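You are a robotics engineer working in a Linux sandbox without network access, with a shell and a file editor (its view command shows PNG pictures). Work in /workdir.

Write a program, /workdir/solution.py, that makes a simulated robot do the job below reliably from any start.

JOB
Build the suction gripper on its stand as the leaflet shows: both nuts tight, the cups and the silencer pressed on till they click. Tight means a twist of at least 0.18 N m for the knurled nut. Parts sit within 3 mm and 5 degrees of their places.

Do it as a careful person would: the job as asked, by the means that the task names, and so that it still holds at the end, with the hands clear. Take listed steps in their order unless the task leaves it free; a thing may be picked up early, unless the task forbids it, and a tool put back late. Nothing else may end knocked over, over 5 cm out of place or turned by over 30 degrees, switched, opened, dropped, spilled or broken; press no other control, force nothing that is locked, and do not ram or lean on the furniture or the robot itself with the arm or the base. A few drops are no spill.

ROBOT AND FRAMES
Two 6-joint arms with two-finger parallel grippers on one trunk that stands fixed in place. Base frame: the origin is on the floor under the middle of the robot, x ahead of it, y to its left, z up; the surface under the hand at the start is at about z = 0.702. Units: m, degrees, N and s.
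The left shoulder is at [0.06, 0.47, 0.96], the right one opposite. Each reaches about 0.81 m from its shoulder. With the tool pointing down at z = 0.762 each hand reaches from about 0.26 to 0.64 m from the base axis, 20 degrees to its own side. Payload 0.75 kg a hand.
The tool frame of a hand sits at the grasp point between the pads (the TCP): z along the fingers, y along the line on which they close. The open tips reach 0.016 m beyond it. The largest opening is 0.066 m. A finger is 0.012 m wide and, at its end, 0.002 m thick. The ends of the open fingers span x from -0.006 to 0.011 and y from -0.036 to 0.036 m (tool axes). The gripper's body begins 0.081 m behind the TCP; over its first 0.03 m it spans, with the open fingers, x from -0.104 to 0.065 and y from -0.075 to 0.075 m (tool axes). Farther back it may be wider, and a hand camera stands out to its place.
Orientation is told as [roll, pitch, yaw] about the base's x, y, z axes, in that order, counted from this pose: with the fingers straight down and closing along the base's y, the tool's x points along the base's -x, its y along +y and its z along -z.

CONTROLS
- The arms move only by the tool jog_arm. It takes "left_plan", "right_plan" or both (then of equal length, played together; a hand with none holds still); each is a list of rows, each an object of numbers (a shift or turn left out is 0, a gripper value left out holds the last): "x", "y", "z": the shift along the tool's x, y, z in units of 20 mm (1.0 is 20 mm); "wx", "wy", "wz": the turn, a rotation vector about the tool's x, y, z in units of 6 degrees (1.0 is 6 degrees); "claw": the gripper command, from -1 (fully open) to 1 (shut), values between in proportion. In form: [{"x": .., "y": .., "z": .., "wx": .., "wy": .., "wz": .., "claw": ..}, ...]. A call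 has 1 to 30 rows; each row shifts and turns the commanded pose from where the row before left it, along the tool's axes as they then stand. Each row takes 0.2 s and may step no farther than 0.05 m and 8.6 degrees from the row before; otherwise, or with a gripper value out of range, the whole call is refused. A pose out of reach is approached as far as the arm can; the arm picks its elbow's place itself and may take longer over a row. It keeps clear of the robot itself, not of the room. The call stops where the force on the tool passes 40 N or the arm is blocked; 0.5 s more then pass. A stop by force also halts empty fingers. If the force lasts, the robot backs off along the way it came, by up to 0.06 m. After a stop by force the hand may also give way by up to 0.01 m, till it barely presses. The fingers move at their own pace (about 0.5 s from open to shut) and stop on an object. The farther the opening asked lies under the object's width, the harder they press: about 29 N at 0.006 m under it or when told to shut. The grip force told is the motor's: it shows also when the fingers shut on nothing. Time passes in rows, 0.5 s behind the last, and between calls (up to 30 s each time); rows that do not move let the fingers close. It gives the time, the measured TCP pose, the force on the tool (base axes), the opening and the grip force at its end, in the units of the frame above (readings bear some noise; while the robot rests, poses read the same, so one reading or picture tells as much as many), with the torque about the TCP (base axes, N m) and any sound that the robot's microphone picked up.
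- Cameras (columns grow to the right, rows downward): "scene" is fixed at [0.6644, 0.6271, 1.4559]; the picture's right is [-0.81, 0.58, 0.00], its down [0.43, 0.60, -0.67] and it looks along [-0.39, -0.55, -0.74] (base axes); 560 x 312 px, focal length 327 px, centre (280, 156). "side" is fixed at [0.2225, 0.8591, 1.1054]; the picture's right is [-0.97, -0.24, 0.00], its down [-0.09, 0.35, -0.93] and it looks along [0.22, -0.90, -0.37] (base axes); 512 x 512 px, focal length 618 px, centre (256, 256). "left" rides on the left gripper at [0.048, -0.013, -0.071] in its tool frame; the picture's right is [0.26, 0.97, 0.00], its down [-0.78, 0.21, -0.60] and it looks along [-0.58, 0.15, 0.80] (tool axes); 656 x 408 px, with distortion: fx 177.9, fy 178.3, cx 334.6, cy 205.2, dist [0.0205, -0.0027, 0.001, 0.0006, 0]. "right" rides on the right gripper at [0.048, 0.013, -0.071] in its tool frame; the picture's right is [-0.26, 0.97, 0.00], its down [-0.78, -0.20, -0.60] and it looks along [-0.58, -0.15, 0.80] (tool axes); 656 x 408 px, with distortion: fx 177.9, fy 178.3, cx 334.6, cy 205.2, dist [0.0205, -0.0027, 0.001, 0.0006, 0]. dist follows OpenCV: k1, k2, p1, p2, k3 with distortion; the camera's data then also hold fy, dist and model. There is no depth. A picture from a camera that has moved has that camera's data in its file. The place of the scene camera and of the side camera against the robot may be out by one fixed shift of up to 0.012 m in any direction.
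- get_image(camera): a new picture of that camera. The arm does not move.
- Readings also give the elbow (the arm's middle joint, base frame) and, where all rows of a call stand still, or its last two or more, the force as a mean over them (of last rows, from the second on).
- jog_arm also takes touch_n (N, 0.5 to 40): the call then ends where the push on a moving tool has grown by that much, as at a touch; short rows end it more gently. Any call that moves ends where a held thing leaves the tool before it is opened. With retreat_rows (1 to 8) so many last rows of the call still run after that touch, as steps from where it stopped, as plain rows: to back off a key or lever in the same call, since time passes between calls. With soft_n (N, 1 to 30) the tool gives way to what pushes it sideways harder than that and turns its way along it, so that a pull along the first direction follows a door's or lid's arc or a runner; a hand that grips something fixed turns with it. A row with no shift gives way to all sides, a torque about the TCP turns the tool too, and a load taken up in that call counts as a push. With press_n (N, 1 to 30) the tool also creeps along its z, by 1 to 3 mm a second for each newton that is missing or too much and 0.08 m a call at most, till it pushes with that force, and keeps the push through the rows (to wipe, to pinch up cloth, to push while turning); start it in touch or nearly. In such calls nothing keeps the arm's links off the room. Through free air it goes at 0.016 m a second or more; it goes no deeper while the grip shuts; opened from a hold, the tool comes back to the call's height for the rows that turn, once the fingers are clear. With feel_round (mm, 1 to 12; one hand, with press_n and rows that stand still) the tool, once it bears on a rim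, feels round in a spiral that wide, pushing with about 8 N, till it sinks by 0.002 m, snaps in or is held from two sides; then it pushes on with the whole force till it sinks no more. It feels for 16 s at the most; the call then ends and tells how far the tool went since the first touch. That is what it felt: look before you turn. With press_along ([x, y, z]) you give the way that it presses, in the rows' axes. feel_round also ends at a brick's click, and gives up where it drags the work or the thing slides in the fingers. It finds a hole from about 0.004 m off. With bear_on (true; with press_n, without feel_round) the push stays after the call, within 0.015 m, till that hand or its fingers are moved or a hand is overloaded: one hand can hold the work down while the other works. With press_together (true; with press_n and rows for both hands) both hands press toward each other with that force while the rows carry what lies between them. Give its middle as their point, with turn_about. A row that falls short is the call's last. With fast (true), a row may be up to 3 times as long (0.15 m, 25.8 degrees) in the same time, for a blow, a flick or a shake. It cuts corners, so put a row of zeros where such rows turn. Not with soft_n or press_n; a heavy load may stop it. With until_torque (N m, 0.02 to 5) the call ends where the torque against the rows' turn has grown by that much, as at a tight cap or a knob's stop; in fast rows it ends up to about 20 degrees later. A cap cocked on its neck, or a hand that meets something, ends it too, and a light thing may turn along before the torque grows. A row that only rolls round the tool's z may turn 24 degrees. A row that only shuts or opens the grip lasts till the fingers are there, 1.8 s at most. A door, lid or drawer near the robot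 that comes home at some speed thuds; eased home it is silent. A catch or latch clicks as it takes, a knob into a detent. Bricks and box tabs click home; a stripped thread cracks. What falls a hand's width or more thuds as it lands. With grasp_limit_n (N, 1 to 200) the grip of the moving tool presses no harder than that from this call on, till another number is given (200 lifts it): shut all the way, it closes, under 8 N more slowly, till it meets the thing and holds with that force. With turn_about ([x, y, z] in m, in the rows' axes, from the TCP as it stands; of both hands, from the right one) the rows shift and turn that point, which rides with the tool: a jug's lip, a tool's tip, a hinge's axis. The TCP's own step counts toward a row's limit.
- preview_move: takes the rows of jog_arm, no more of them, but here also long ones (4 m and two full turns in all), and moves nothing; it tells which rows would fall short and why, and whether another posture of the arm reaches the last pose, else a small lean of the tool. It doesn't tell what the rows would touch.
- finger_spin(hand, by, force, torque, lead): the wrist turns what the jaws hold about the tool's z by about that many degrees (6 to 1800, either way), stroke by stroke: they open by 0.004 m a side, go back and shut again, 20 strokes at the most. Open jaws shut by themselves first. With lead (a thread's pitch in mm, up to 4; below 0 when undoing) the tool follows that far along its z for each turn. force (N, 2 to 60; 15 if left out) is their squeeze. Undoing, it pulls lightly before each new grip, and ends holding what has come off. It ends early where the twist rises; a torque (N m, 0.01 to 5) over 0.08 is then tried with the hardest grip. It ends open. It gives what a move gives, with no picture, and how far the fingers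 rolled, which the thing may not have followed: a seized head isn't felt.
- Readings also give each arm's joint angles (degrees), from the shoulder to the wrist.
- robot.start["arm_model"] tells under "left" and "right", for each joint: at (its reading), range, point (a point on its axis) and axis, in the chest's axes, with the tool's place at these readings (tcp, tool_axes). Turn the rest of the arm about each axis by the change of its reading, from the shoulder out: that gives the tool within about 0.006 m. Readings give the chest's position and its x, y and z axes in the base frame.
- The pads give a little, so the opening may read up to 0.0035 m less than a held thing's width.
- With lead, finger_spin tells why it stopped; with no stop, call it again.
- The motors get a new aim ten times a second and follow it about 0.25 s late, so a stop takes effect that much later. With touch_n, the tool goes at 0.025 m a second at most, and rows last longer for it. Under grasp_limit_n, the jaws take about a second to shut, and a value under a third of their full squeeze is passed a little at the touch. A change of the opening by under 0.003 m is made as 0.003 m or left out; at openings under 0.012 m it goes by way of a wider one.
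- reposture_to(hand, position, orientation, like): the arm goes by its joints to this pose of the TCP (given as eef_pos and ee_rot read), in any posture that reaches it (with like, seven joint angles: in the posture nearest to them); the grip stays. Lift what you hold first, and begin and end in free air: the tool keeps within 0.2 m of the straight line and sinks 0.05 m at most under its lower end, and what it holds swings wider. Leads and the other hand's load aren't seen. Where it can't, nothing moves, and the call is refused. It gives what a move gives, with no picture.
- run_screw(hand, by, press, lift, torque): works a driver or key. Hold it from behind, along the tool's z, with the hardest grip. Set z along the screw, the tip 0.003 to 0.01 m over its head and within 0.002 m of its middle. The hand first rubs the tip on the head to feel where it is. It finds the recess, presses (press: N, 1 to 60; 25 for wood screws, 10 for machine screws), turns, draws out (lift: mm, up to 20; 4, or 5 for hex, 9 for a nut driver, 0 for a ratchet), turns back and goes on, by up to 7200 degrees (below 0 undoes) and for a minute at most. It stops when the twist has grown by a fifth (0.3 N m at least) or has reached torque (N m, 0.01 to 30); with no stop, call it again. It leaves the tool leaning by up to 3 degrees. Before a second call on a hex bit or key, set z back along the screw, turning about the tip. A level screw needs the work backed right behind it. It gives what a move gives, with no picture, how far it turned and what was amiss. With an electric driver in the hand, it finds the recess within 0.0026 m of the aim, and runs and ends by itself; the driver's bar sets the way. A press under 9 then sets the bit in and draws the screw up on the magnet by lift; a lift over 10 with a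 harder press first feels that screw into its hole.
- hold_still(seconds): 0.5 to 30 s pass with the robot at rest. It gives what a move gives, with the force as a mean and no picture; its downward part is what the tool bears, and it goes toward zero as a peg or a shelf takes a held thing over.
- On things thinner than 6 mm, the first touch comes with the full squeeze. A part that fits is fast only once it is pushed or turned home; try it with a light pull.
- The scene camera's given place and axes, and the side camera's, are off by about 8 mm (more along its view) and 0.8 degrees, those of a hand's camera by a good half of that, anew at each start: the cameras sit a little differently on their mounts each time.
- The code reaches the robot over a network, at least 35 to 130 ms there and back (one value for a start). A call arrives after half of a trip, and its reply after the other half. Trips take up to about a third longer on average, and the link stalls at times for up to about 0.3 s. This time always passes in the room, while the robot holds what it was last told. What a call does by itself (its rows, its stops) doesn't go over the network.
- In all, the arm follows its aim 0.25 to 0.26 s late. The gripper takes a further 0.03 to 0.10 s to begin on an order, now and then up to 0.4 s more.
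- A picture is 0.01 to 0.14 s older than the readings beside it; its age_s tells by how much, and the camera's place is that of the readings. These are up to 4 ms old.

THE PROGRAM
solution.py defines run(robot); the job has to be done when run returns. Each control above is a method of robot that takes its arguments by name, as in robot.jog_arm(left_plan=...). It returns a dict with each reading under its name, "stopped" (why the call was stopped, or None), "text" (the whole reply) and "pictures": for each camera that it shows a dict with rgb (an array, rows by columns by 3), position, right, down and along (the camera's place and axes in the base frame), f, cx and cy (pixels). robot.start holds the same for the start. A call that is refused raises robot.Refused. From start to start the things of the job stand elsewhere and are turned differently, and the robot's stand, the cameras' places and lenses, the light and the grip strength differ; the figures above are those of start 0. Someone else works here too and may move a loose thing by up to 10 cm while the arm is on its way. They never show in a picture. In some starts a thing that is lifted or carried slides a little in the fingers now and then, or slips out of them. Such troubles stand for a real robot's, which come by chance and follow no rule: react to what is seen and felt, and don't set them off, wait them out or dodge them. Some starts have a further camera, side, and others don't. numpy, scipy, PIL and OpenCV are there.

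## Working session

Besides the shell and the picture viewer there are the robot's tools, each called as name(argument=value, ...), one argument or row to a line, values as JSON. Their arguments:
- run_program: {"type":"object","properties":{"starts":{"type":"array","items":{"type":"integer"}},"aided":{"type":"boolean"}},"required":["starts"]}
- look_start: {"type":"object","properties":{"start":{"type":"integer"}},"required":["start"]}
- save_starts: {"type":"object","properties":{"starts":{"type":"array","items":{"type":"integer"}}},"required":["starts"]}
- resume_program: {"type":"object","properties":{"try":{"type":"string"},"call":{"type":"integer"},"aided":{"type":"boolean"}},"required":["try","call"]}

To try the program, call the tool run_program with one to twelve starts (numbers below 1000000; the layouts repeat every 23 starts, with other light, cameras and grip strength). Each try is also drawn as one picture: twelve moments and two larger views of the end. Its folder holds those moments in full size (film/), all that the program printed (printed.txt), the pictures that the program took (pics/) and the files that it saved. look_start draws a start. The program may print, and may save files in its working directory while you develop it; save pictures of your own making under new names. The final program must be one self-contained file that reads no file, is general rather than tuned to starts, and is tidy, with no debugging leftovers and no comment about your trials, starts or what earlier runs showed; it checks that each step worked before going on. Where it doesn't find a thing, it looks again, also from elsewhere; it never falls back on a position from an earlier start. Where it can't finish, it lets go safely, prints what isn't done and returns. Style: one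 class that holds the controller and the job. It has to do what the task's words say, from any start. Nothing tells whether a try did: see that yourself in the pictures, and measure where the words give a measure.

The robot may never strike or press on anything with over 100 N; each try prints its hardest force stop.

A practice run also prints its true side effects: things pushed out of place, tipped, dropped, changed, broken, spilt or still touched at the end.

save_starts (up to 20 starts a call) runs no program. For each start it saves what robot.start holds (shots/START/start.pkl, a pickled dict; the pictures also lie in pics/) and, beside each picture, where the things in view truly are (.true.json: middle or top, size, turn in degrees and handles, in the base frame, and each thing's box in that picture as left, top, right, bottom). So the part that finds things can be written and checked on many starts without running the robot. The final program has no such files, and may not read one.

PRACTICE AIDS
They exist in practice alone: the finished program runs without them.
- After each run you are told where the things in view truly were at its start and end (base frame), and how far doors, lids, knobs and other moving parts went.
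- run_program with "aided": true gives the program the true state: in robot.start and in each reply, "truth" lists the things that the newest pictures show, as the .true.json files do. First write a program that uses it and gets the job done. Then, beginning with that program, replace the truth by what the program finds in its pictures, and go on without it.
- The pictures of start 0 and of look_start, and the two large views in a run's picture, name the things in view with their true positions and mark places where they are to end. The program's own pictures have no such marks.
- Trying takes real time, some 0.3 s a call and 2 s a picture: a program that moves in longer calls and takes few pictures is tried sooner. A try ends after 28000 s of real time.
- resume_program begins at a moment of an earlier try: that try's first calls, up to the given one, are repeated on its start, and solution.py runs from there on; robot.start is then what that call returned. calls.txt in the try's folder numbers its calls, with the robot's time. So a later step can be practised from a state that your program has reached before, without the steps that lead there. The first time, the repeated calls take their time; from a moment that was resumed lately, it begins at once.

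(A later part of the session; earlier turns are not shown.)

```bash
cd /workdir; wc -l src/*.py; cat mk.sh; cat e12.py; cat e13.py; cat devrun.py
```

```text
    99 src/a_geom.py
   133 src/b_shapes.py
    82 src/c_models.py
   194 src/d_vision.py
   130 src/d_zfind.py
    76 src/e_arm.py
   130 src/e_zroom.py
   260 src/f_control.py
    46 src/g_move.py
   208 src/h_find.py
   102 src/i_plan.py
    91 src/j_handle.py
   212 src/k_mount.py
    91 src/l_job.py
  1854 total
#!/bin/bash
# mk.sh [experiment.py] : builds solution.py
cd /workdir
if [ -n "$1" ]; then cat src/[a-y]_*.py devrun.py "$@" > solution.py; else cat src/[a-z]_*.py | grep -v '#DEV$' > solution.py; fi
python3 -c "import ast;ast.parse(open('solution.py').read())" && wc -l solution.py
def experiment(robot):
    b=GripperBuilder(robot); b.survey(); steps(b,0,10)
LIMIT=2000
def experiment(robot):
    b=restore(robot,'/workdir/runs/017_start3/ckend_536.pkl'); robot.n=536; b.trouble=None
    globals()['MOST_TRIES']=4
    print([(t.kind,t.lost,b.middle(t)*1e3) for t in b.things if t.seat is None])
    for k in (10,14,18,12):
        try: steps(b,k,k+1)
        except RuntimeError as e: print('FAILED',k,e)


# ---- development harness
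import pickle, time, os, sys, traceback
np.set_printoptions(suppress=True, linewidth=200, precision=2)
SC = np.array([1e3] * 3 + [1 / DEG] * 3)
LIMIT = 1500
class Overtime(BaseException): pass
class Tap:
    def __init__(s, robot):
        s._r = robot; s.start = robot.start; s.Refused = robot.Refused; s.n = 0; s.t0 = time.time(); s.tag = ''; s.truth = robot.start.get('truth')
        s.f = open('tap.pkl', 'wb'); pickle.dump(s.start, s.f)
    def __getattr__(s, name):
        def call(**kw):
            if time.time() - s.t0 > LIMIT: raise Overtime()
            r = getattr(s._r, name)(**kw); s.n += 1
            light = dict(r, pictures={c: {k: v for k, v in p.items() if k != 'rgb'} for c, p in r.get('pictures', {}).items()})
            pickle.dump(dict(name=name, kw=kw, r=light, tag=s.tag, n=s.n), s.f); s.f.flush()
            if r.get('truth'): s.truth = r['truth']
            return r
        return call
def run(robot):
    tap = Tap(robot); t0 = time.time(); out = sys.stdout; sys.stdout = open('log.txt', 'w', buffering=1)
    try: experiment(tap)
    except BaseException: print(traceback.format_exc()); print(traceback.format_exc()[-90:], file=out)
    sys.stdout = out; print('calls', tap.n, 'real', round(time.time() - t0), 'cpu', round(time.process_time()))

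def save(b, name):
    keep = b.robot; b.robot = None
    for t in b.things: t.shape = None
    reply = b.reply; b.reply = {k: v for k, v in reply.items() if k != 'pictures'}
    pickle.dump(vars(b), open(name, 'wb')); b.robot = keep
    for t in b.things: t.shape = SHAPES[t.kind]
def restore(robot, name):
    b = GripperBuilder.__new__(GripperBuilder); vars(b).update(pickle.load(open(name, 'rb'))); b.robot = robot
    for t in b.things: t.shape = SHAPES[t.kind]
    b.snapped = False
    for seat in b.seats: vars(seat).setdefault('proud', 0.0); vars(seat).setdefault('done', seat.thing is not None)
    return b
def stamp(b, text): print('== %s  call %d  t %.0f  cpu %.0f' % (text, b.robot.n, b.reply['time_s'], time.process_time()))
_snap = GripperBuilder.snap
def snap(b, arm, picture=None):
    v = _snap(b, arm, picture); v.n = b.robot.n; print('     #%d %s' % (v.n, arm.name), b.tool(arm)[:3, 3] * 1e3); return v
GripperBuilder.snap = snap
def steps(b, first=0, last=99):
    for k, seat in list(enumerate(b.seats))[first:last]:
        stamp(b, 'seat %d %s' % (k, seat.kind)); save(b, 'ck%d_%d.pkl' % (k, b.robot.n)); b.fill(seat)
    stamp(b, 'end'); save(b, 'ckend_%d.pkl' % b.robot.n)
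_stock = GripperBuilder.take_stock
def take_stock(b, views, kinds):
    if hasattr(b.robot, 'n'):
        b._views = [Record(**{k: v for k, v in vars(view).items() if k not in ('rgb', 'blind', 'blinds')}) for view in views]
        save(b, 'stock_%d.pkl' % b.robot.n); del b._views
    _stock(b, views, kinds)
GripperBuilder.take_stock = take_stock
_look = GripperBuilder.look
def look(b, arm):
    v = _look(b, arm)
    if arm.held and b.robot.truth and arm.held.kind not in PLATES:
        m = b.middle(arm.held); t = min(b.robot.truth, key=lambda t: norm(np.array(t['centre']) - m))
        if norm(np.array(t['centre']) - m) < 0.012: print('      TRUE', t['name'], (np.array(t['centre']) - m) * 1e3, 'tilt', t['tilt'], 'est %.0f' % (np.arccos(min(1, b.where(arm.held)[2, 2])) / DEG))
    return v
GripperBuilder.look = look
```

```bash
cd /workdir; cat src/k_mount.py
```

```text
    # ------------------------------------------------------------ fitting

    def gap(self, arm, seat):
        """The shift and turn by which the held part is off its seat."""
        return difference(self.where(arm.held), self.seat_pose(seat))

    def over(self, arm, seat, height, aside=(0, 0)):
        """The tool pose that holds the part so high over its seat."""
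        return shifted(self.seat_pose(seat), (*aside, height)) @ inverse(arm.held.T)

    def levers(self, arm):
        """Joint steps for the held part's foot: sideways by the wrist, which does not stick; down; and to push down."""
        J = jacobian(arm.shoulder, arm.q + arm.offset, self.where(arm.held)[:3, 3])
        weights = 1 / np.array([0.3 * MM, 0.3 * MM, 1, 2 * DEG, 2 * DEG, (0.4 if arm.held.kind in PLATES else 5) * DEG])
        wrist = np.r_[np.zeros((3, 2)), (np.linalg.pinv(J[:, 3:] * weights[:, None]) * weights)[:, :2]]
        down, lift = -np.linalg.solve(J, np.eye(6)[2]), J[2] @ wrist
        return Record(side=wrist + np.outer(down, lift), down=down, push=-J[2] / STIFFNESS, rising=unit(lift + 1e-6))

    def lower(self, arm, seat, height, aside=(0, 0)):
        """Lowers the held part to a height over its seat and a little more, checking by the readings."""
        q = self.correction(arm, self.over(arm, seat, height - 1.5 * MM, aside), self.where(arm.held)[:3, 3])
        self.follow(arm, [q], 0.005, free=False)
        for _ in range(3):
            above = self.gap(arm, seat)[2] - height
            if above < 0.6 * MM:
                break
            self.nudge(arm, self.levers(arm).down * min(above + 1.5 * MM, 4 * MM))

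    def rub(self, arm, seat, reach):
        """Sets the held part on its mate and, pressing lightly, sweeps it to and fro till past the middle."""
        slow = self.levers(arm).rising
        self.lower(arm, seat, seat.entry, -slow * reach)
        lever, start, fast = self.levers(arm), self.gap(arm, seat), slow[::-1] * (1, -1)
        print('   landed', start * SC - np.eye(6)[2] * seat.entry * 1e3, 'slow', slow, self.reply[arm.name + '_wrist_force'])  #DEV
        if start[2] > seat.entry - 2.5 * MM:
            along = np.arange(min(start[:2] @ slow, -0.7 * reach), reach, max(0.25 * MM, (reach - start[:2] @ slow) / 28))
            across = (reach + 0.5 * MM) * np.sin(np.arange(len(along)) * np.pi / 2)
            places = np.outer(along, slow) + np.outer(across, fast) - start[:2]
            self.jog(arm, arm.command + places @ lever.side.T + np.outer(np.linspace(0.5, 2, len(along)), lever.down) * MM)

    def sounds(self):
        return [line for line in self.reply['text'].split('\n') if not line.startswith(('left', 'right', 'chest', 'time', 'stops so far', 'taken')) and line]

    def sink(self, arm, depth):
        """Takes the side load off the held part and aims it so much lower."""
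        step = self.levers(arm).down * depth
        aim = arm.q + arm.sag + np.sign(step) * DEAD_BAND * (0, 1, 1, 0, 0, 0) + step
        return self.nudge(arm, aim - arm.command)

    def enter(self, arm, seat):
        """Brings the held part over its seat and feels it in."""
        clear = seat.entry + (0.019 if seat.kind == 'keeper' else 0.008)
        deep = {'nut': 2.2 * MM, 'keeper': 6 * MM}.get(seat.kind, 4.5 * MM)
        self.travel(arm, self.over(arm, seat, clear + 0.015), 0.02)
        self.see_held(arm)
        for attempt in range(6):
            self.settle(arm, self.over(arm, seat, clear), 3 * MM, 0.008)
            if seat.kind in CUPS and not self.squashed(arm):
                self.grip(arm, 0, grasp_limit_n=200)
            self.see_held(arm)
            print('   hover', self.gap(arm, seat) * SC, 'w %.1f' % (arm.width * 1e3))  #DEV
            self.rub(arm, seat, (2.0 + 0.4 * attempt) * MM)
            print('   RUB', seat.kind, attempt, self.gap(arm, seat) * SC - np.eye(6)[2] * seat.entry * 1e3, self.reply[arm.name + '_wrist_force'])  #DEV
            self.sink(arm, 6 * MM)
            for _ in range(3):
                self.look(arm)
                gap = self.gap(arm, seat)
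                print('   pushed', self.gap(arm, seat) * SC - np.eye(6)[2] * seat.entry * 1e3, self.reply[arm.name + '_wrist_force'], self.sounds())  #DEV
                if self.snapped or (seat.entry - gap[2] > deep and norm(gap[:2]) < 3.5 * MM):
                    return
                if seat.entry - gap[2] < 1.2 * MM or norm(gap[:2]) > 3.5 * MM:
                    break
                lever = self.levers(arm)
                self.nudge(arm, lever.down * 3 * MM - lever.side @ gap[:2])
            self.ease(arm)
            self.rise(arm, clear - gap[2], 0.006)
        raise RuntimeError('a part did not go in')

    def press(self, arm, seat):
        """Pushes the held part home, rocking it a little and pushing harder till it clicks."""
        rocking = np.array([(np.cos(turn), np.sin(turn)) for turn in np.arange(8) * np.pi / 4] + [(0, 0)])
        self.lower(arm, seat, 0)
        for force, radius in ((12, 0), (14, 2), (20, 0), (20, 3), (27, 0), (27, 3.5)):
            print('   press', force, radius, self.gap(arm, seat) * SC, self.reply[arm.name + '_wrist_force'], 'w %.1f' % (arm.width * 1e3), self.sounds())  #DEV
            self.look(arm)  #DEV
            gap, lever = self.gap(arm, seat), self.levers(arm)
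            if self.snapped or self.reply['stopped'] or norm(gap[:2]) > 5 * MM or gap[2] < -5 * MM:
                break
            give = lever.push * force
            aim = arm.q + arm.sag + give + np.clip(give, -DEAD_BAND, DEAD_BAND) - lever.side @ gap[:2]
            rows = steps_between(arm.shoulder, arm.command, aim, 0.004) + list(aim + rocking[0 if radius else -1:] @ lever.side.T * radius * MM)
            self.jog(arm, np.minimum(rows, HIGHEST + 0.8 * DEG))
        print('   pressed', self.snapped, self.gap(arm, seat) * SC, self.reply[arm.name + '_wrist_force'], self.sounds())  #DEV
        self.ease(arm)
        if not self.snapped:
            self.rise(arm, seat.entry + 0.01, 0.005)
            raise RuntimeError('a part did not click')

    def ease(self, arm):
        """Takes the push off a hand."""
        self.nudge(arm, arm.q + arm.sag - arm.command, 0.008)

    def mount(self, arm, seat):
        """Fits the held part on its seat, lets go and checks that it sits there."""
        self.snapped = False
        self.enter(arm, seat)
        if seat.kind == 'nut':
            pose = shifted(self.seat_pose(seat), UP * (THREAD - 1.5 * MM))
            self.orbit(arm, pose, inverse(arm.held.T), 0, -45 * DEG)
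            seat.proud = THREAD
        elif seat.kind in (*CUPS, 'silencer'):
            self.press(arm, seat)
        else:
            for _ in range(2):
                self.lower(arm, seat, 0)
                self.look(arm)
                print('   home', self.gap(arm, seat) * SC, self.reply[arm.name + '_wrist_force'], self.sounds())  #DEV
                if self.gap(arm, seat)[2] < 2.5 * MM:
                    break
        self.ease(arm)
        thing = self.let_go(arm)
        pose = shifted(self.seat_pose(seat), UP * seat.proud)
        if not (self.inspect(arm, thing, pose) or self.snapped):
            raise RuntimeError('a part does not sit at its place')
        thing.seat, seat.thing, seat.done = seat, thing, seat.kind != 'nut'
        self.reset(thing, pose, flat(0.7, 0.5, 0.5), self.stand)

    def offset_seen(self, views, thing, pose, leave=2.5):
        """How far views show a part off a pose that it should have, or None where they do not show it."""
        found = fit_views(views, thing.shape, pose, spread(np.array([0.4, 0.4, leave]), 1), self.bodies(thing))
        print('  CHECK', thing.kind, 'q %.2f' % found.quality, difference(found.T, pose) * SC)  #DEV
        return found.T[:3, 3] - pose[:3, 3] if found.quality > 0.3 else None

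    def inspect(self, arm, thing, pose):
        """Whether pictures show a part at a pose."""
        views = [self.look(arm)]
        for attempt in range(3):
            if attempt:
                centre = apply(pose, thing.shape.centre)
                views += self.glance(centre, 0.06, [UP, *[unit(view.T[:3, 3] - centre) for view in views]], [arm])
            offset = self.offset_seen(views[-2:], thing, pose)
            if offset is not None and norm(offset) < 2.5 * MM:
                return True
        return False

    # ------------------------------------------------------------ screwing

    def window(self, arm, seat, grasp):
        """The turns about a nut, clockwise in steps of 15 degrees, through which a grasp can go in one stroke."""
        pose = self.seat_pose(seat)
        costs = self.grasp_costs(arm, 'nut', pose[None], [grasp], self.obstacles(seat.thing), True)[0, 0, :24]
        q, runs = self.joints(arm, pose @ SYMMETRIES['nut'][:24] @ grasp.T), []
        for first in range(24):
            run = []
            for k in range(first, first - 14, -1):
                if costs[k] > 9 or (run and np.abs(q[k] - q[k + 1]).max() > JERK):
                    break
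                run.append(k)
                runs.append(list(run))
        run = max(runs, key=lambda run: len(run) - 0.2 * costs[run].sum(), default=[])
        return Record(arm=arm, grasp=grasp, turns=np.array(run) * 15 * DEG, merit=len(run) - 0.2 * costs[run].sum() - grasp.cost)

    def orbit(self, arm, pose, grasp, first, last, sink=0.0, **options):
        """Takes the tool round a nut's axis from one turn to another, sinking so far on the way."""
        shares = np.linspace(0, 1, int(abs(last - first) / (7.4 * DEG)) + 2)[1:]
        poses = pose @ frame(spin(2, first + (last - first) * shares), np.outer(shares, -UP * sink)) @ grasp
        return self.jog(arm, self.commands(arm, self.joints(arm, poses), 0.03)[0], **options)

    def stroke(self, way, seat, first, angle, torque):
        """Grips a nut afresh and turns it; gives how far the hand turned and the twist that it met."""
        arm, pose = way.arm, self.where(seat.thing)
        self.settle(arm, pose @ frame(spin(2, first)) @ way.grasp.T, 1.2 * MM, 0.006)
        self.grip(arm, 0, grasp_limit_n=200)
        start = self.tool(arm)
        free = self.orbit(arm, pose, way.grasp.T, first, first - angle, PITCH * angle / np.pi, until_torque=torque)
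        axis = self.tool(arm)[:3, 2]
        turned = np.mod(-rotvec(self.tool(arm)[:3, :3] @ start[:3, :3].T)[2] + 0.5, 2 * np.pi) - 0.5
        twist = (-axis @ self.reply[arm.name + '_moment'] - WRIST_FRICTION) / -axis[2] if free else torque
        print('   stroke %.0f h %.1f w %.1f twist %.2f' % (turned / DEG, seat.proud * 1e3, arm.width * 1e3, twist), (self.tool(arm) - pose @ frame(spin(2, first - turned)) @ way.grasp.T)[:3, 3] * 1e3, self.reply[arm.name + '_wrist_force'], self.reply[arm.name + '_moment'], self.sounds())  #DEV
        self.grip(arm, way.grasp.width + 14 * MM)
        return turned, twist

    def screw(self, seat):
        """Runs a nut down its stud in long strokes, then tightens it in short ones till the twist is enough."""
        way = max((self.window(arm, seat, grasp) for arm in self.arms for grasp in TURNING_GRASPS),
                  key=lambda way: way.merit - way.arm.parked)
        if len(way.turns) < 3:
            raise RuntimeError('there is no room to turn a nut')
        arm, first, span = way.arm, way.turns[0], np.ptp(way.turns)
        print('   window', arm.name, span / DEG, way.grasp.cost)  #DEV
        arm.ajar = way.grasp.width + 14 * MM
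        self.grip(arm, arm.ajar)
        self.travel(arm, self.where(seat.thing) @ frame(spin(2, first)) @ way.grasp.T @ frame(None, (0, 0, -0.03)))
        self.look(arm)
        twists, unseen = [0.0], 0.0
        while len(twists) < 70 and not (seat.proud < 1.5 * MM and min(twists[-3:]) > TIGHT):
            angle = SHORT_STROKE if twists[-1] > 0.15 or seat.proud < -0.5 * MM else span
            begin = first if angle == span else first - (span - angle) / 2
            if len(twists) > 1:
                self.orbit(arm, self.where(seat.thing), way.grasp.T, now, begin)
            if unseen > 2 * np.pi or (twists[-1] > 0.15 and seat.proud > MM):
                offset, unseen = self.offset_seen([self.look(arm)], seat.thing, self.where(seat.thing), 1.5), 0.0
                seat.proud += 0 if offset is None else offset[2] / 2
            turned, twist = self.stroke(way, seat, begin, angle, 0.2 if angle == span else 0.45)
            now, unseen, twists = begin - turned, unseen + turned, twists + [twist]
            seat.proud = max(seat.proud - PITCH * turned / (2 * np.pi), -MM)
        self.line(arm, self.tool(arm) @ frame(None, (0, 0, -0.045)), 0.012, free=False)
        seat.proud = max(seat.proud, 0)
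        if min(twists[-3:]) <= TIGHT:
            raise RuntimeError('a nut did not get tight')
        seat.proud, seat.done = 0.0, True
```

```bash
cd /workdir; cat src/l_job.py; cat src/j_handle.py
```

```text
    # ------------------------------------------------------------ the job

    def small_parts(self):
        return [thing for thing in self.of(*GRASPS) if thing.kind not in PLATES and not thing.lost]

    def set_aside(self, thing):
        seat = next(seat for seat in self.seats if seat.kind == thing.kind and seat.thing is None)
        return self.carry(thing, seat, aside=True)

    def meets(self, thing, rooms):
        return clearance(thing.T[None], part_points(thing.shape, np.eye(4)), rooms, floor=0)[0] < 0

    def in_the_way(self, seat):
        """The loose parts that lie on a plate that is to be lifted, or that the manifold would hit or shut in."""
        rooms = [(room_over(plate.shape), plate.T) for plate in self.of(seat.kind) if plate.kind in PLATES and not plate.lost]
        blockers = [thing for thing in self.small_parts() if self.meets(thing, rooms)]
        for thing in self.small_parts() if seat.kind == 'manifold' else ():
            stack = [(STACK, self.stand.T)]
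            if clearance(thing.T[None], np.zeros((1, 4)), stack, 0.2, floor=0)[0] < 0.2:
                now, later = (min(self.take_costs(arm, thing, self.obstacles(thing) + more).min() for arm in self.arms)
                              for more in ([], stack))
                blockers += [thing] * bool(self.meets(thing, stack) or later > now + 3)
        return sorted(blockers, key=lambda thing: -self.middle(thing)[2])

    def hindrances(self, thing, seat):
        """The loose parts that leave a part no way to its seat."""
        places = self.middle(thing), self.seat_pose(seat)[:3, 3]
        near = sorted((other for other in self.small_parts() if other is not thing),
                      key=lambda other: min(norm(self.middle(other) - place) for place in places))[:4]
        for group in [*([other] for other in near), near]:
            for other in group:
                other.lost = True
            helps = np.isfinite(self.route(thing, seat).cost)
            for other in group:
                other.lost = False
            if helps:
                return group
        return []

    def advance(self, seat):
        """Does the next thing that brings a part to a seat."""
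        if seat.thing:
            return self.screw(seat)
        for arm in self.arms:
            if arm.held:
                return self.carry(arm.held, seat) if arm.held.kind == seat.kind else self.set_aside(arm.held)
        if any(self.set_aside(thing) for thing in self.in_the_way(seat)):
            return
        parts = sorted(self.of(seat.kind), key=lambda thing: thing.lost)
        if parts[0].lost:
            return self.seek(parts[0])
        parts = [thing for thing in parts if not thing.lost]
        if len(parts) > 1:
            parts.sort(key=lambda thing: self.route(thing, seat, direct=True) + thing.failures)
        for self.current in parts:
            if self.carry(self.current, seat):
                return
        if not any(self.set_aside(other) for thing in parts for other in self.hindrances(thing, seat)):
            raise RuntimeError('no grasp was found')

    def back_off(self):
        """After a setback: frees the fingers unless they carry a part, and lifts the hand."""
        for arm in self.arms:
            if not arm.parked:
                if arm.held is None:
                    self.grip(arm, max(arm.width, arm.ajar))
                    self.line(arm, self.tool(arm) @ frame(None, (0, 0, -0.02)), 0.012, free=False)
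                self.rise(arm, float(np.clip(TABLE + 0.14 - self.tool(arm)[2, 3], 0.01, 0.05)))

    def fill(self, seat):
        """Goes on, through a limited number of legs and setbacks, till a seat has its part."""
        for _ in range(MOST_TRIES):
            try:
                self.current = None
                self.advance(seat)
            except (RuntimeError, self.robot.Refused) as trouble:
                print('  SETBACK', trouble, self.sounds())  #DEV
                self.trouble = trouble
                if self.current:
                    self.current.failures += 1
                self.back_off()
            if seat.done:
                return
        raise RuntimeError(f'too many tries ({self.trouble})')

    def survey(self):
        views = self.take_bearings() + self.sweep()
        self.review(views, [])
        self.take_stock([view for view in views if view.T[2, 3] < TABLE + 0.33], list(SHAPES))
        self.floor = TABLE + 0.025

    # ------------------------------------------------------------ taking and putting down

    def opening(self, T, width, thing):
        """The widest of a few openings at which the fingers have room round a part."""
        openings = np.minimum(width + np.array([16, 12, 8]) * MM, WIDEST)
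        gaps = np.array([clearance(T[None], hand_points(opening), self.obstacles(thing))[0] for opening in openings])
        return openings[np.argmax(gaps >= min(3 * MM, gaps.max() - 0.3 * MM))]

    def confirm(self, arm, thing):
        """Checks in a new picture that a loose part is where it is thought to be."""
        view = self.look(arm)
        self.doubt(thing, flat(1, 0.5, 1) if thing.kind in PLATES else spread(1, 2))
        return self.track(view, thing)

    def take(self, leg):
        """Grasps a part and lifts it."""
        arm, thing, grasp = leg.arm, leg.thing, leg.grasp
        thing.T = thing.T @ leg.start

        def at(back):
            T = thing.T @ grasp.T
            return twist(np.r_[0, 0, 0, UP * leg.skew], apply(T, grasp.pinch)) @ T @ frame(None, (0, 0, -back))

        arm.ajar = self.opening(at(0), grasp.width + 6 * MM * bool(leg.skew), thing)
        self.grip(arm, arm.ajar)
        self.travel(arm, at(0.045))
        seen = self.confirm(arm, thing)
        if seen:
            self.settle(arm, at(0.026), 3 * MM)
            seen = self.confirm(arm, thing) or self.confirm(arm, thing)
        if not seen:
            thing.sure = False
            raise RuntimeError('a part is not where it was')
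        self.settle(arm, at(0.024), 2.5 * MM)
        self.settle(arm, at(0), pace=0.006)
        miss = inverse(self.tool(arm)) @ at(0)
        self.grip(arm, 0, grasp_limit_n=CUP_GRIP if thing.kind in CUPS else 200)
        self.jog(arm, [arm.command] * 2)
        print('  shut', thing.kind, 'miss', difference(miss, np.eye(4)) * SC, 'w %.1f' % (arm.width * 1e3), self.reply[arm.name + '_grip_force'])  #DEV
        thing.sure = False
        if not (0.4 * grasp.width if thing.kind in CUPS else grasp.width - 4.5 * MM) < arm.width < grasp.width + 2 * MM:
            raise RuntimeError('a grasp missed')
        slip = np.r_[apply(miss, grasp.pinch) - grasp.pinch, rotvec(miss[:3, :3])] * (1, 0, 1, 0, 1, 0)
        arm.held, thing.holder, thing.grasp = thing, arm, grasp
        self.reset(thing, twist(slip, grasp.pinch) @ inverse(grasp.T), spread(np.array([1, 0.25, 1]), np.array([0.7, 3, 0.7])))
        self.rise(arm, 0.024, 0.006)
        self.rise(arm, 0.026)
        self.see_held(arm)

    def see_held(self, arm):
        if not any(self.look(arm).held for _ in range(2)):
            raise RuntimeError('the part in the hand is not seen as it should be')

    def let_go(self, arm):
        """Opens the fingers a little and draws them back."""
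        thing = self.drop(arm)
        self.grip(arm, self.opening(self.tool(arm), thing.grasp.width, thing))
        self.line(arm, self.tool(arm) @ frame(None, (0, 0, -0.045)), 0.012, free=False)
        return thing

    def put_down(self, arm, goal):
        thing = arm.held
        self.travel(arm, shifted(goal, UP * 0.04) @ inverse(thing.T), 0.02)
        self.see_held(arm)
        self.line(arm, shifted(goal, UP * 0.008) @ inverse(thing.T), 0.012)
        self.look(arm)
        self.line(arm, shifted(goal, -UP * 0.0015) @ inverse(thing.T), 0.003, free=False)
        print('  put', thing.kind, difference(self.where(thing), goal) * SC)  #DEV
        self.let_go(arm)
        thing.failures += 0.2
        thing.sure = self.confirm(arm, thing) and (thing.kind in PLATES or thing.T[2, 2] > 0.99)

    def carry(self, thing, seat, aside=False):
        """Takes a part one leg nearer to a seat, or with aside out of the way; tells whether there was a way."""
        if not thing.sure and thing.holder is None:
            self.seek(thing)
        leg = self.route(thing, seat, aside)
        if np.isinf(leg.cost):
            return False
        if thing.holder is None:
            self.take(leg)
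            leg = self.route(thing, seat, aside)
            if np.isinf(leg.cost):
                raise RuntimeError('there is no place for the part as it is held')
        thing.T = thing.T @ inverse(leg.turn)
        if leg.goal is None:
            self.mount(leg.arm, seat)
        else:
            self.put_down(leg.arm, leg.goal)
        return True
```

```bash
cd /workdir; ./mk.sh e13.py; cat src/i_plan.py src/g_move.py src/e_zroom.py
```

```text
1925 solution.py

    # ------------------------------------------------------------ planning

    def grasp_costs(self, arm, kind, poses, grasps, bodies, lenient=False):
        """What it costs an arm to hold a part, for each of its poses, grasps and symmetries."""
        T = poses[:, None, None] @ SYMMETRIES[kind] @ np.array([grasp.T for grasp in grasps])[:, None]
        costs = np.full(T.shape[:3], np.inf)
        at = np.array(np.nonzero((T[..., 2, 2] < (-0.4 if lenient else -0.49)) & (np.abs(T[..., 2, 1]) < 0.6)))
        tools = T[tuple(at)]
        behind = tools @ frame(None, (0, 0, -0.045))
        room = np.min([leeway(self.joints(arm, P)) for P in (tools, behind, shifted(tools, UP * 0.055))], axis=0)
        room -= 0 if lenient else 0.7 * DEG
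        widths = np.array([grasp.width for grasp in grasps])[at[1]]
        for width in np.unique(widths):
            keep, gaps = np.flatnonzero((widths == width) & (room > 0)), 0.02
            for P, opening in ((tools, width + 8 * MM), (tools, width - 2 * MM), (behind, width + 8 * MM)):
                if len(keep):
                    gaps = np.minimum(gaps, clearance(P[keep], hand_points(opening), bodies, 0.012) + 1.5 * MM * lenient)
                    keep, gaps = keep[gaps > 0], gaps[gaps > 0]
            tilts = np.arccos(np.clip(-tools[keep, 2, 2], -1, 1))
            costs[tuple(at[:, keep])] = 4 * MM / (gaps + MM) + 24 * (room[keep] / DEG + 1) ** -1.5 + tilts ** 2 + tilts ** 6
        return costs

    def seat_costs(self, arm, seat, grasps, bodies, lenient=False):
        """The same at a seat, for each grasp and symmetry; a nut needs room to be turned."""
        pose = self.seat_pose(seat)
        costs = self.grasp_costs(arm, seat.kind, pose[None], grasps, bodies, lenient)[0]
        if seat.kind == 'nut':
            q = self.joints(arm, pose @ SYMMETRIES['nut'] @ np.array([grasp.T for grasp in grasps])[:, None]).reshape(-1, 2, 24, 6)
            costs = np.where(np.abs(q - np.roll(q, 1, axis=2)).max(3) < JERK, costs.reshape(-1, 2, 24), np.inf)
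            costs = np.max([np.roll(costs, k, axis=2) for k in range(4)], axis=0).reshape(-1, 48)
        return costs + np.array([[grasp.cost] for grasp in grasps])

    def take_costs(self, arm, thing, bodies):
        """The same for a loose part; one that lies may also be taken askew, since it turns as the fingers shut."""
        pose = shifted(thing.T, UP * max(TABLE - apply(thing.T, thing.shape.points)[:, 2].min(), 0))
        skews = SKEWS if abs(pose[2, 2]) < 0.3 and thing.kind not in RINGS else SKEWS[:1]
        poses = np.array([twist(np.r_[0, 0, 0, UP * skew], self.middle(thing)) @ pose for skew in skews])
        costs = self.grasp_costs(arm, thing.kind, poses, GRASPS[thing.kind], bodies)
        return np.hstack([cost + 7 * bool(skew) for cost, skew in zip(costs, skews)]) + [[grasp.toll] for grasp in GRASPS[thing.kind]]

    def stopovers(self, thing):
        """Free places and steady ways in which a part can be put down to be taken anew."""
        s, (x, y) = thing.shape, self.stand.T[:2, 3]
        bodies = self.obstacles(thing) + [(ROOM_OVER_STAND, self.stand.T)]
        spots = np.array([(x + ahead, side, TABLE + 0.008) for ahead in np.arange(-0.17, 0.12, 0.02)
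                          for side in np.arange(-0.42, 0.43, 0.02)])
        if thing.kind in PLATES:
            poses = np.array([resting(s, R, spot) for spot in spots[np.abs(spots[:, 1]) < 0.25] for R in directions((0,), 1)])
            poses = (poses[:, None] @ np.array([twist(np.r_[0, 0, 0, UP * k * 15 * DEG], s.centre) for k in range(24)])).reshape(-1, 4, 4)
            corners = apply(poses, s.blocks[0].corners)
            poses = poses[self.on_table(corners.reshape(-1, 3), 0.02).reshape(-1, 8).all(1)]
            gaps = clearance(poses, part_points(s, np.eye(4)), bodies[:-1], floor=0)
            return poses[gaps > min(0.012, max(0.004, gaps.max() - 0.004))]
        spots = spots[self.on_table(spots, -0.03)]
        gaps = clearance(frame(None, spots), np.zeros((1, 4)), bodies, 0.06, floor=0)
        merits = np.minimum(gaps, 0.205 - x + spots[:, 0]) - 0.08 * np.abs(spots[:, 1] - y / 2)
        chosen = []
        for k in np.argsort(-merits):
            if len(chosen) < 8 and gaps[k] > s.radius + 5 * MM and all(norm(spots[k] - spot) > 0.065 for spot in chosen):
                chosen.append(spots[k])
        turns = directions((LYING_TILTS[thing.kind],), 12) + directions((0,), 1)
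        return np.array([resting(s, R, spot) for spot in chosen for R in turns]).reshape(-1, 4, 4)

    def route(self, thing, seat, aside=False, direct=False):
        """The cheapest way to get a part to a seat, by way of the table if need be (or, with aside, for sure).

        Gives the cost, and the first leg's arm, grasp, pose of taking and pose of leaving (None for the seat)."""
        kind, grasps, bodies, held = thing.kind, GRASPS[thing.kind], self.obstacles(thing), thing.holder is not None
        noise = lambda costs: costs + self.rng.random(costs.shape) * min(thing.failures, 3)
        if held:
            arms, first = [thing.holder], [Record(**{**vars(thing.grasp), 'T': inverse(thing.T)})]
            takes = np.zeros((1, 1, 1))
        else:
            arms, first = self.arms, grasps
            takes = noise(np.array([self.take_costs(arm, thing, bodies) for arm in arms]))
        ends = noise(np.array([self.seat_costs(arm, seat, first, bodies, held) for arm in arms]))
        totals = takes.min(2) + ends.min(2) + (np.inf if aside else 0)
        a, g = np.unravel_index(totals.argmin(), totals.shape)
        best = Record(cost=totals[a, g], goal=None, turn=SYMMETRIES[kind][ends[a, g].argmin()])
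        if direct:
            return min(best.cost, 8 + takes.min())
        stops = self.stopovers(thing) if best.cost > (12 if held else 7) and np.isfinite(takes).any() else []
        if len(stops):
            lying = np.abs(stops[:, 2, 2]) < 0.5
            unsteady = 2.0 * lying * (kind in (*RINGS, 'stem')) + 2.0 * ~lying * (kind == 'silencer')
            later = bodies + [(STACK, self.stand.T)] * aside
            holds = np.array([self.grasp_costs(arm, kind, stops, grasps, later) for arm in self.arms])
            legs = holds.min(3) + [grasp.toll for grasp in grasps]
            finals = np.array([self.seat_costs(arm, seat, grasps, bodies).min(1) for arm in self.arms])
            rest = 3 + unsteady + (legs + finals[:, None]).min((0, 2))
            rest = np.minimum(rest, 3 + unsteady + (legs + (legs + rest[:, None]).min(1)[:, None]).min((0, 2)))
            rest = np.minimum(rest, 60.0) if aside or held else rest
            holds = noise(self.grasp_costs(arms[0], kind, stops, first, bodies, True)[None] if held else holds)
            totals = takes.min(2)[:, None] + holds.min(3) + rest[:, None]
            if totals.min() < best.cost:
                a, p, g = np.unravel_index(totals.argmin(), totals.shape)
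                best = Record(cost=totals.min(), goal=stops[p], turn=SYMMETRIES[kind][holds[a, p, g].argmin()])
        skew, start = divmod(takes[a, g].argmin(), len(SYMMETRIES[kind]))
        best.thing, best.arm, best.grasp, best.start, best.skew = thing, arms[a], first[g], SYMMETRIES[kind][start], SKEWS[skew]
        print('  route', kind, 'held' if held else self.middle(thing) * 1e3, '%.1f' % best.cost, best.arm.name, 'skew %.0f' % (best.skew / DEG), 'endwise' if best.grasp.toll == 4 else 'toll %.1f' % best.grasp.toll, 'beta %.0f h %.0f' % (np.arctan2(best.grasp.T[:2, 2] @ -best.grasp.T[:2, 0] if held else best.grasp.T[0, 2], -best.grasp.T[2, 2]) / DEG, apply(best.grasp.T, best.grasp.pinch)[2] * 1e3), 'seat' if best.goal is None else (best.goal[:3, 3] * 1e3, best.goal[:3, 2]))  #DEV
        return best

    def load(self, arm):
        """The points of a hand and of what it holds."""
        held = [part_points(arm.held.shape, arm.held.T)] if arm.held else []
        return np.vstack([hand_points(arm.width), *held])

    def park(self, arm):
        if not arm.parked:
            self.swing(arm, pointing((0.28, arm.side * 0.45, 0.98)))
            arm.parked = True

    def travel(self, arm, goal, pace=0.03):
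        """Parks the other arm and takes this one's tool to a pose."""
        self.park(self.arms[arm is self.arms[0]])
        arm.parked = False
        self.swing(arm, goal, pace)

    def swing(self, arm, goal, pace=0.03):
        """Goes to a pose by the joints, lifting the arm at the shoulder as far as the way needs it."""
        ends = np.array([arm.q, self.joints(arm, goal)])
        bodies, points, best = self.obstacles(arm.held), self.load(arm), None
        for lifts in sorted(product((0, 3, 6, 10, 15, 22), repeat=2), key=sum):
            stops = np.array([ends[0], *(ends - np.outer(np.radians(lifts), np.eye(6)[1])), ends[1]])
            counts = np.abs(np.diff(stops, axis=0)) @ (1, 1, 0.7, 0.4, 0.4, 0.2) / (2 * DEG)
            path = np.vstack([np.linspace(a, b, int(n) + 2) for a, b, n in zip(stops, stops[1:], counts)])
            poses = linkage(arm.shoulder, path + arm.offset + arm.play).T
            gaps, places = clearance(poses, points, bodies, floor=self.floor), poses[:, :3, 3]
            wanted = np.minimum.reduce([gaps[k] - MM + 0.2 * norm(places - places[k]) for k in (0, -1)])
            short = (np.minimum(wanted, 0.018) - gaps).max()
            if best is None or short < best[0] - MM / 2:
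                best = short, stops
            if short <= 0:
                break
        if best[0] > 0: print('    SHORT path %.0f' % (best[0] * 1e3))  #DEV
        self.follow(arm, [q for q, before in zip(best[1][1:], best[1]) if np.abs(q - before).max() > 0], pace)

    def settle(self, arm, goal, within=1.2 * MM, pace=0.012):
        """Moves the tool straight to a pose, and corrects by the readings what the soft joints leave."""
        for _ in range(4):
            miss = difference(goal, self.tool(arm))
            if norm(miss[:3]) < within and norm(miss[3:]) < 2 * DEG:
                break
            self.line(arm, goal, pace)

    def rise(self, arm, height, pace=0.012):
        return self.line(arm, shifted(self.tool(arm), UP * height), pace, free=False)


# ---------------------------------------------------------------- room for the hand

def distance(s, points):
    """How far points, in a shape's axes, lie outside it."""
    gaps = [(b.planes[:, :3] @ points.T - b.planes[:, 3:]).max(0) for b in s.blocks]
    if len(s.cones):
        z0, z1, r0, r1, x, y, _ = s.cones.T[:, :, None]
        px, py, pz = points.T
        out = np.hypot(px - x, py - y) - r0 - (r1 - r0) * np.clip((pz - z0) / (z1 - z0), 0, 1)
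        over = np.maximum(z0 - pz, pz - z1)
        gaps.append((np.hypot(np.maximum(out, 0), np.maximum(over, 0)) + np.minimum(np.maximum(out, over), 0)).min(0))
    return np.min(gaps, axis=0)


def clearance(poses, points, bodies, enough=0.02, floor=TABLE):
    """For each pose, the least gap between its points (x, y, z, margin) and the table or a body."""
    x, y, z = (poses[:, :3].transpose(1, 0, 2) @ np.c_[points[:, :3], np.ones(len(points))].T).astype(np.float32)
    gaps, reach = np.minimum((z - points[:, 3]).min(1) - floor, enough), enough + points[:, 3].max()
    x, y, z, index = x.ravel(), y.ravel(), z.ravel(), np.arange(x.size)
    boxes = [(rim.min(0) - reach, rim.max(0) + reach, s, T) for s, T in bodies for rim in [apply(T, s.points)]]
    for k, (low, high, s, T) in enumerate(sorted(boxes, key=lambda box: -box[1][2])):
        if k in (2, 3, 8):
            keep = z < high[2]
            x, y, z, index = x[keep], y[keep], z[keep], index[keep]
        low, high = low.astype(np.float32), high.astype(np.float32)
        near = np.flatnonzero((x > low[0]) & (x < high[0]) & (y > low[1]) & (y < high[1]) & (z < high[2]))
        if len(near):
            pose, point = np.divmod(index[near], len(points))
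            places = np.c_[x[near], y[near], z[near]]
            np.minimum.at(gaps, pose, distance(s, (places - T[:3, 3]) @ T[:3, :3]) - points[point, 3])
    return gaps


def skin(x, y, z, counts, margin):
    """Points on the faces of a block whose x and y ranges change from its first z to its second."""
    u, v, w = (a.ravel() for a in np.meshgrid(*[np.linspace(0, 1, n) for n in counts]))
    def between(ends, k):
        low, high = np.outer(1 - w, ends[0]).T + np.outer(w, ends[1]).T
        return low + (high - low) * k
    points = np.c_[between(x, u), between(y, v), z[0] + (z[1] - z[0]) * w, margin[0] + (margin[1] - margin[0]) * w]
    return points[(u % 1 == 0) | (v % 1 == 0) | (w == 0)] * MM


FINGER_SKIN = np.vstack([skin([(-1.5, 9), (-8, 12)], [(0, 2), (2, 10)], (16, -2), (3, 2, 5), (0, 0.5)),
                         skin([(-10, 13), (-25, 22)], [(2, 12), (7, 31)], (-7, -50), (4, 2, 6), (1, 3)),
                         skin([(-27, 33)] * 2, [(3, 34)] * 2, (-52, -78), (4, 3, 2), (4, 5))])
BODY_SKIN = np.vstack([skin([(-104, 65)] * 2, [(-75, 75)] * 2, (-81, -111), (11, 9, 2), (3, 3)),
                       skin([(40, 72)] * 2, [(-34, 34)] * 2, (-66, -100), (2, 5, 2), (3, 3)),
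                       skin([(-60, 60), (-40, 40)], [(-50, 50), (-40, 40)], (-140, -210), (3, 3, 3), (12, 12))])


def hand_points(opening):
    finger_points = FINGER_SKIN + (0, opening / 2, 0, 0)
    return np.vstack([finger_points, finger_points * (1, -1, 1, 1), BODY_SKIN])


def part_points(s, T):
    points = apply(T, s.points[::max(1, len(s.points) // 90)])
    return np.c_[points, np.zeros(len(points))]


def resting(s, R, place):
    """The pose of a shape that is turned by R and lies on the table with its middle over a place."""
    offset = np.r_[(R @ s.centre)[:2], (s.points @ R[2]).min()]
    return frame(R, np.r_[place[:2], TABLE] - offset)


def room_over(s):
    """The room that a plate passes through as it is lifted."""
    low, high = s.blocks[0].corners.min(0) / MM, s.blocks[0].corners.max(0) / MM
    return shape(box((low[0], high[0]), (low[1], high[1]), (high[2] - 2, high[2] + 60), 'none', step=99))


ROOM_OVER_STAND = shape(box((-125, 165), (-62, 62), (0, 90), 'none', step=99))
STACK = shape(box((-111, 151), (-34, 34), (25, 60), 'none', step=99), box((-105, 136), (-32, 32), (60, 90), 'none', step=99),
              box((-63, 63), (-33, 33), (90, 130), 'none', step=99))


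# ---------------------------------------------------------------- ways to hold the parts

def grasps_across(place, width, tilts, depth=11, cost=0.0, heading=0.0, lean=0.0):
    """Tool poses, in a part's axes, that pinch it at a place so far along the fingers.

    A grasp has a toll for taking the part, and a cost for fitting it, most where the camera sees the part end on."""
    pinch = np.array([3.7, 0, depth]) * MM
    return [Record(T=pointing(np.array(place) * MM, heading * DEG, tilt * DEG) @ frame(spin(0, lean * DEG)) @ frame(None, -pinch),
                   pinch=pinch, width=width * MM, toll=abs(lean) * 0.7, cost=cost + 3 * np.exp(-((tilt + 28) / 25) ** 2))
            for tilt in tilts]


def grasps_endwise(length):
    """Tool poses that pinch a round part by its ends, to get it out of a tight place."""
    pinch = np.array([3.7, 0, 13]) * MM
    return [Record(T=frame(spin(0, side * np.pi / 2), UP * length * MM / 2) @ frame(None, -pinch), pinch=pinch,
                   width=length * MM, toll=4.0, cost=np.inf) for side in (1, -1)]


def make_grasps():
    steep, around = range(-45, 56, 5), [*range(-180, 180, 10), -135, -55, -45, 45, 55, 135]
    level = [*range(-60, 70, 10), -90, -75, -45, 45, 75, 90]
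    grasps = {
        'manifold': [], 'keeper': grasps_across((0, 0, 4), 56, steep, 8) + grasps_across((0, 0, 5), 56, steep[3:-4], 14.5, 1),
        'stem': grasps_across((0, 0, 26), 18, around) + grasps_across((0, 0, 48), 12, level, 9, 0.5),
        'spacer': grasps_across((0, 0, 9), 18, level, 12) + grasps_endwise(14),
        'nut': grasps_across((0, 0, 8), 26, level, 12) + grasps_endwise(14),
        'silencer': grasps_across((0, 0, 30), 16, around, 13) + grasps_endwise(47),
        **{kind: grasps_across((0, 0, 17), 2 * lip, around) + grasps_endwise(32) for kind, (_, lip, _) in CUPS.items()}}
    for heading, side in ((0, 1), (180, -1)):
        grasps['manifold'] += grasps_across((20, 0, 13), 56, steep, 9, 0, heading)
        for lean in (5, -5):
            grasps['manifold'] += grasps_across((20 - 12 * side, 0, 15), 56, (35, 40, 45, 50), 10, 0, heading, lean)
    for lean in (5, -5):
        grasps['keeper'] += grasps_across((0, 0, 4), 56, (10, 20, 30, 40), 8, 0, 0, lean)
    return grasps


def symmetries(kind):
    """The motions that leave a part as it was."""
    count = {'manifold': 1, 'keeper': 2}.get(kind, 24)
    turns = frame(spin(2, np.arange(count) * 2 * np.pi / count))
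    flip = twist(np.array([0, 0, 0, np.pi, 0, 0]), SHAPES[kind].centre)
    return np.concatenate([turns, turns @ flip]) if kind in (*RINGS, 'keeper') else turns


GRASPS = make_grasps()
TURNING_GRASPS = [Record(**{**vars(grasp), 'cost': abs(tilt) / 10}) for tilt in (*range(-30, 51, 10), 45)
                  for grasp in grasps_across((0, 0, 9), 26, [tilt], 12)]
SYMMETRIES = {kind: symmetries(kind) for kind in GRASPS}
```

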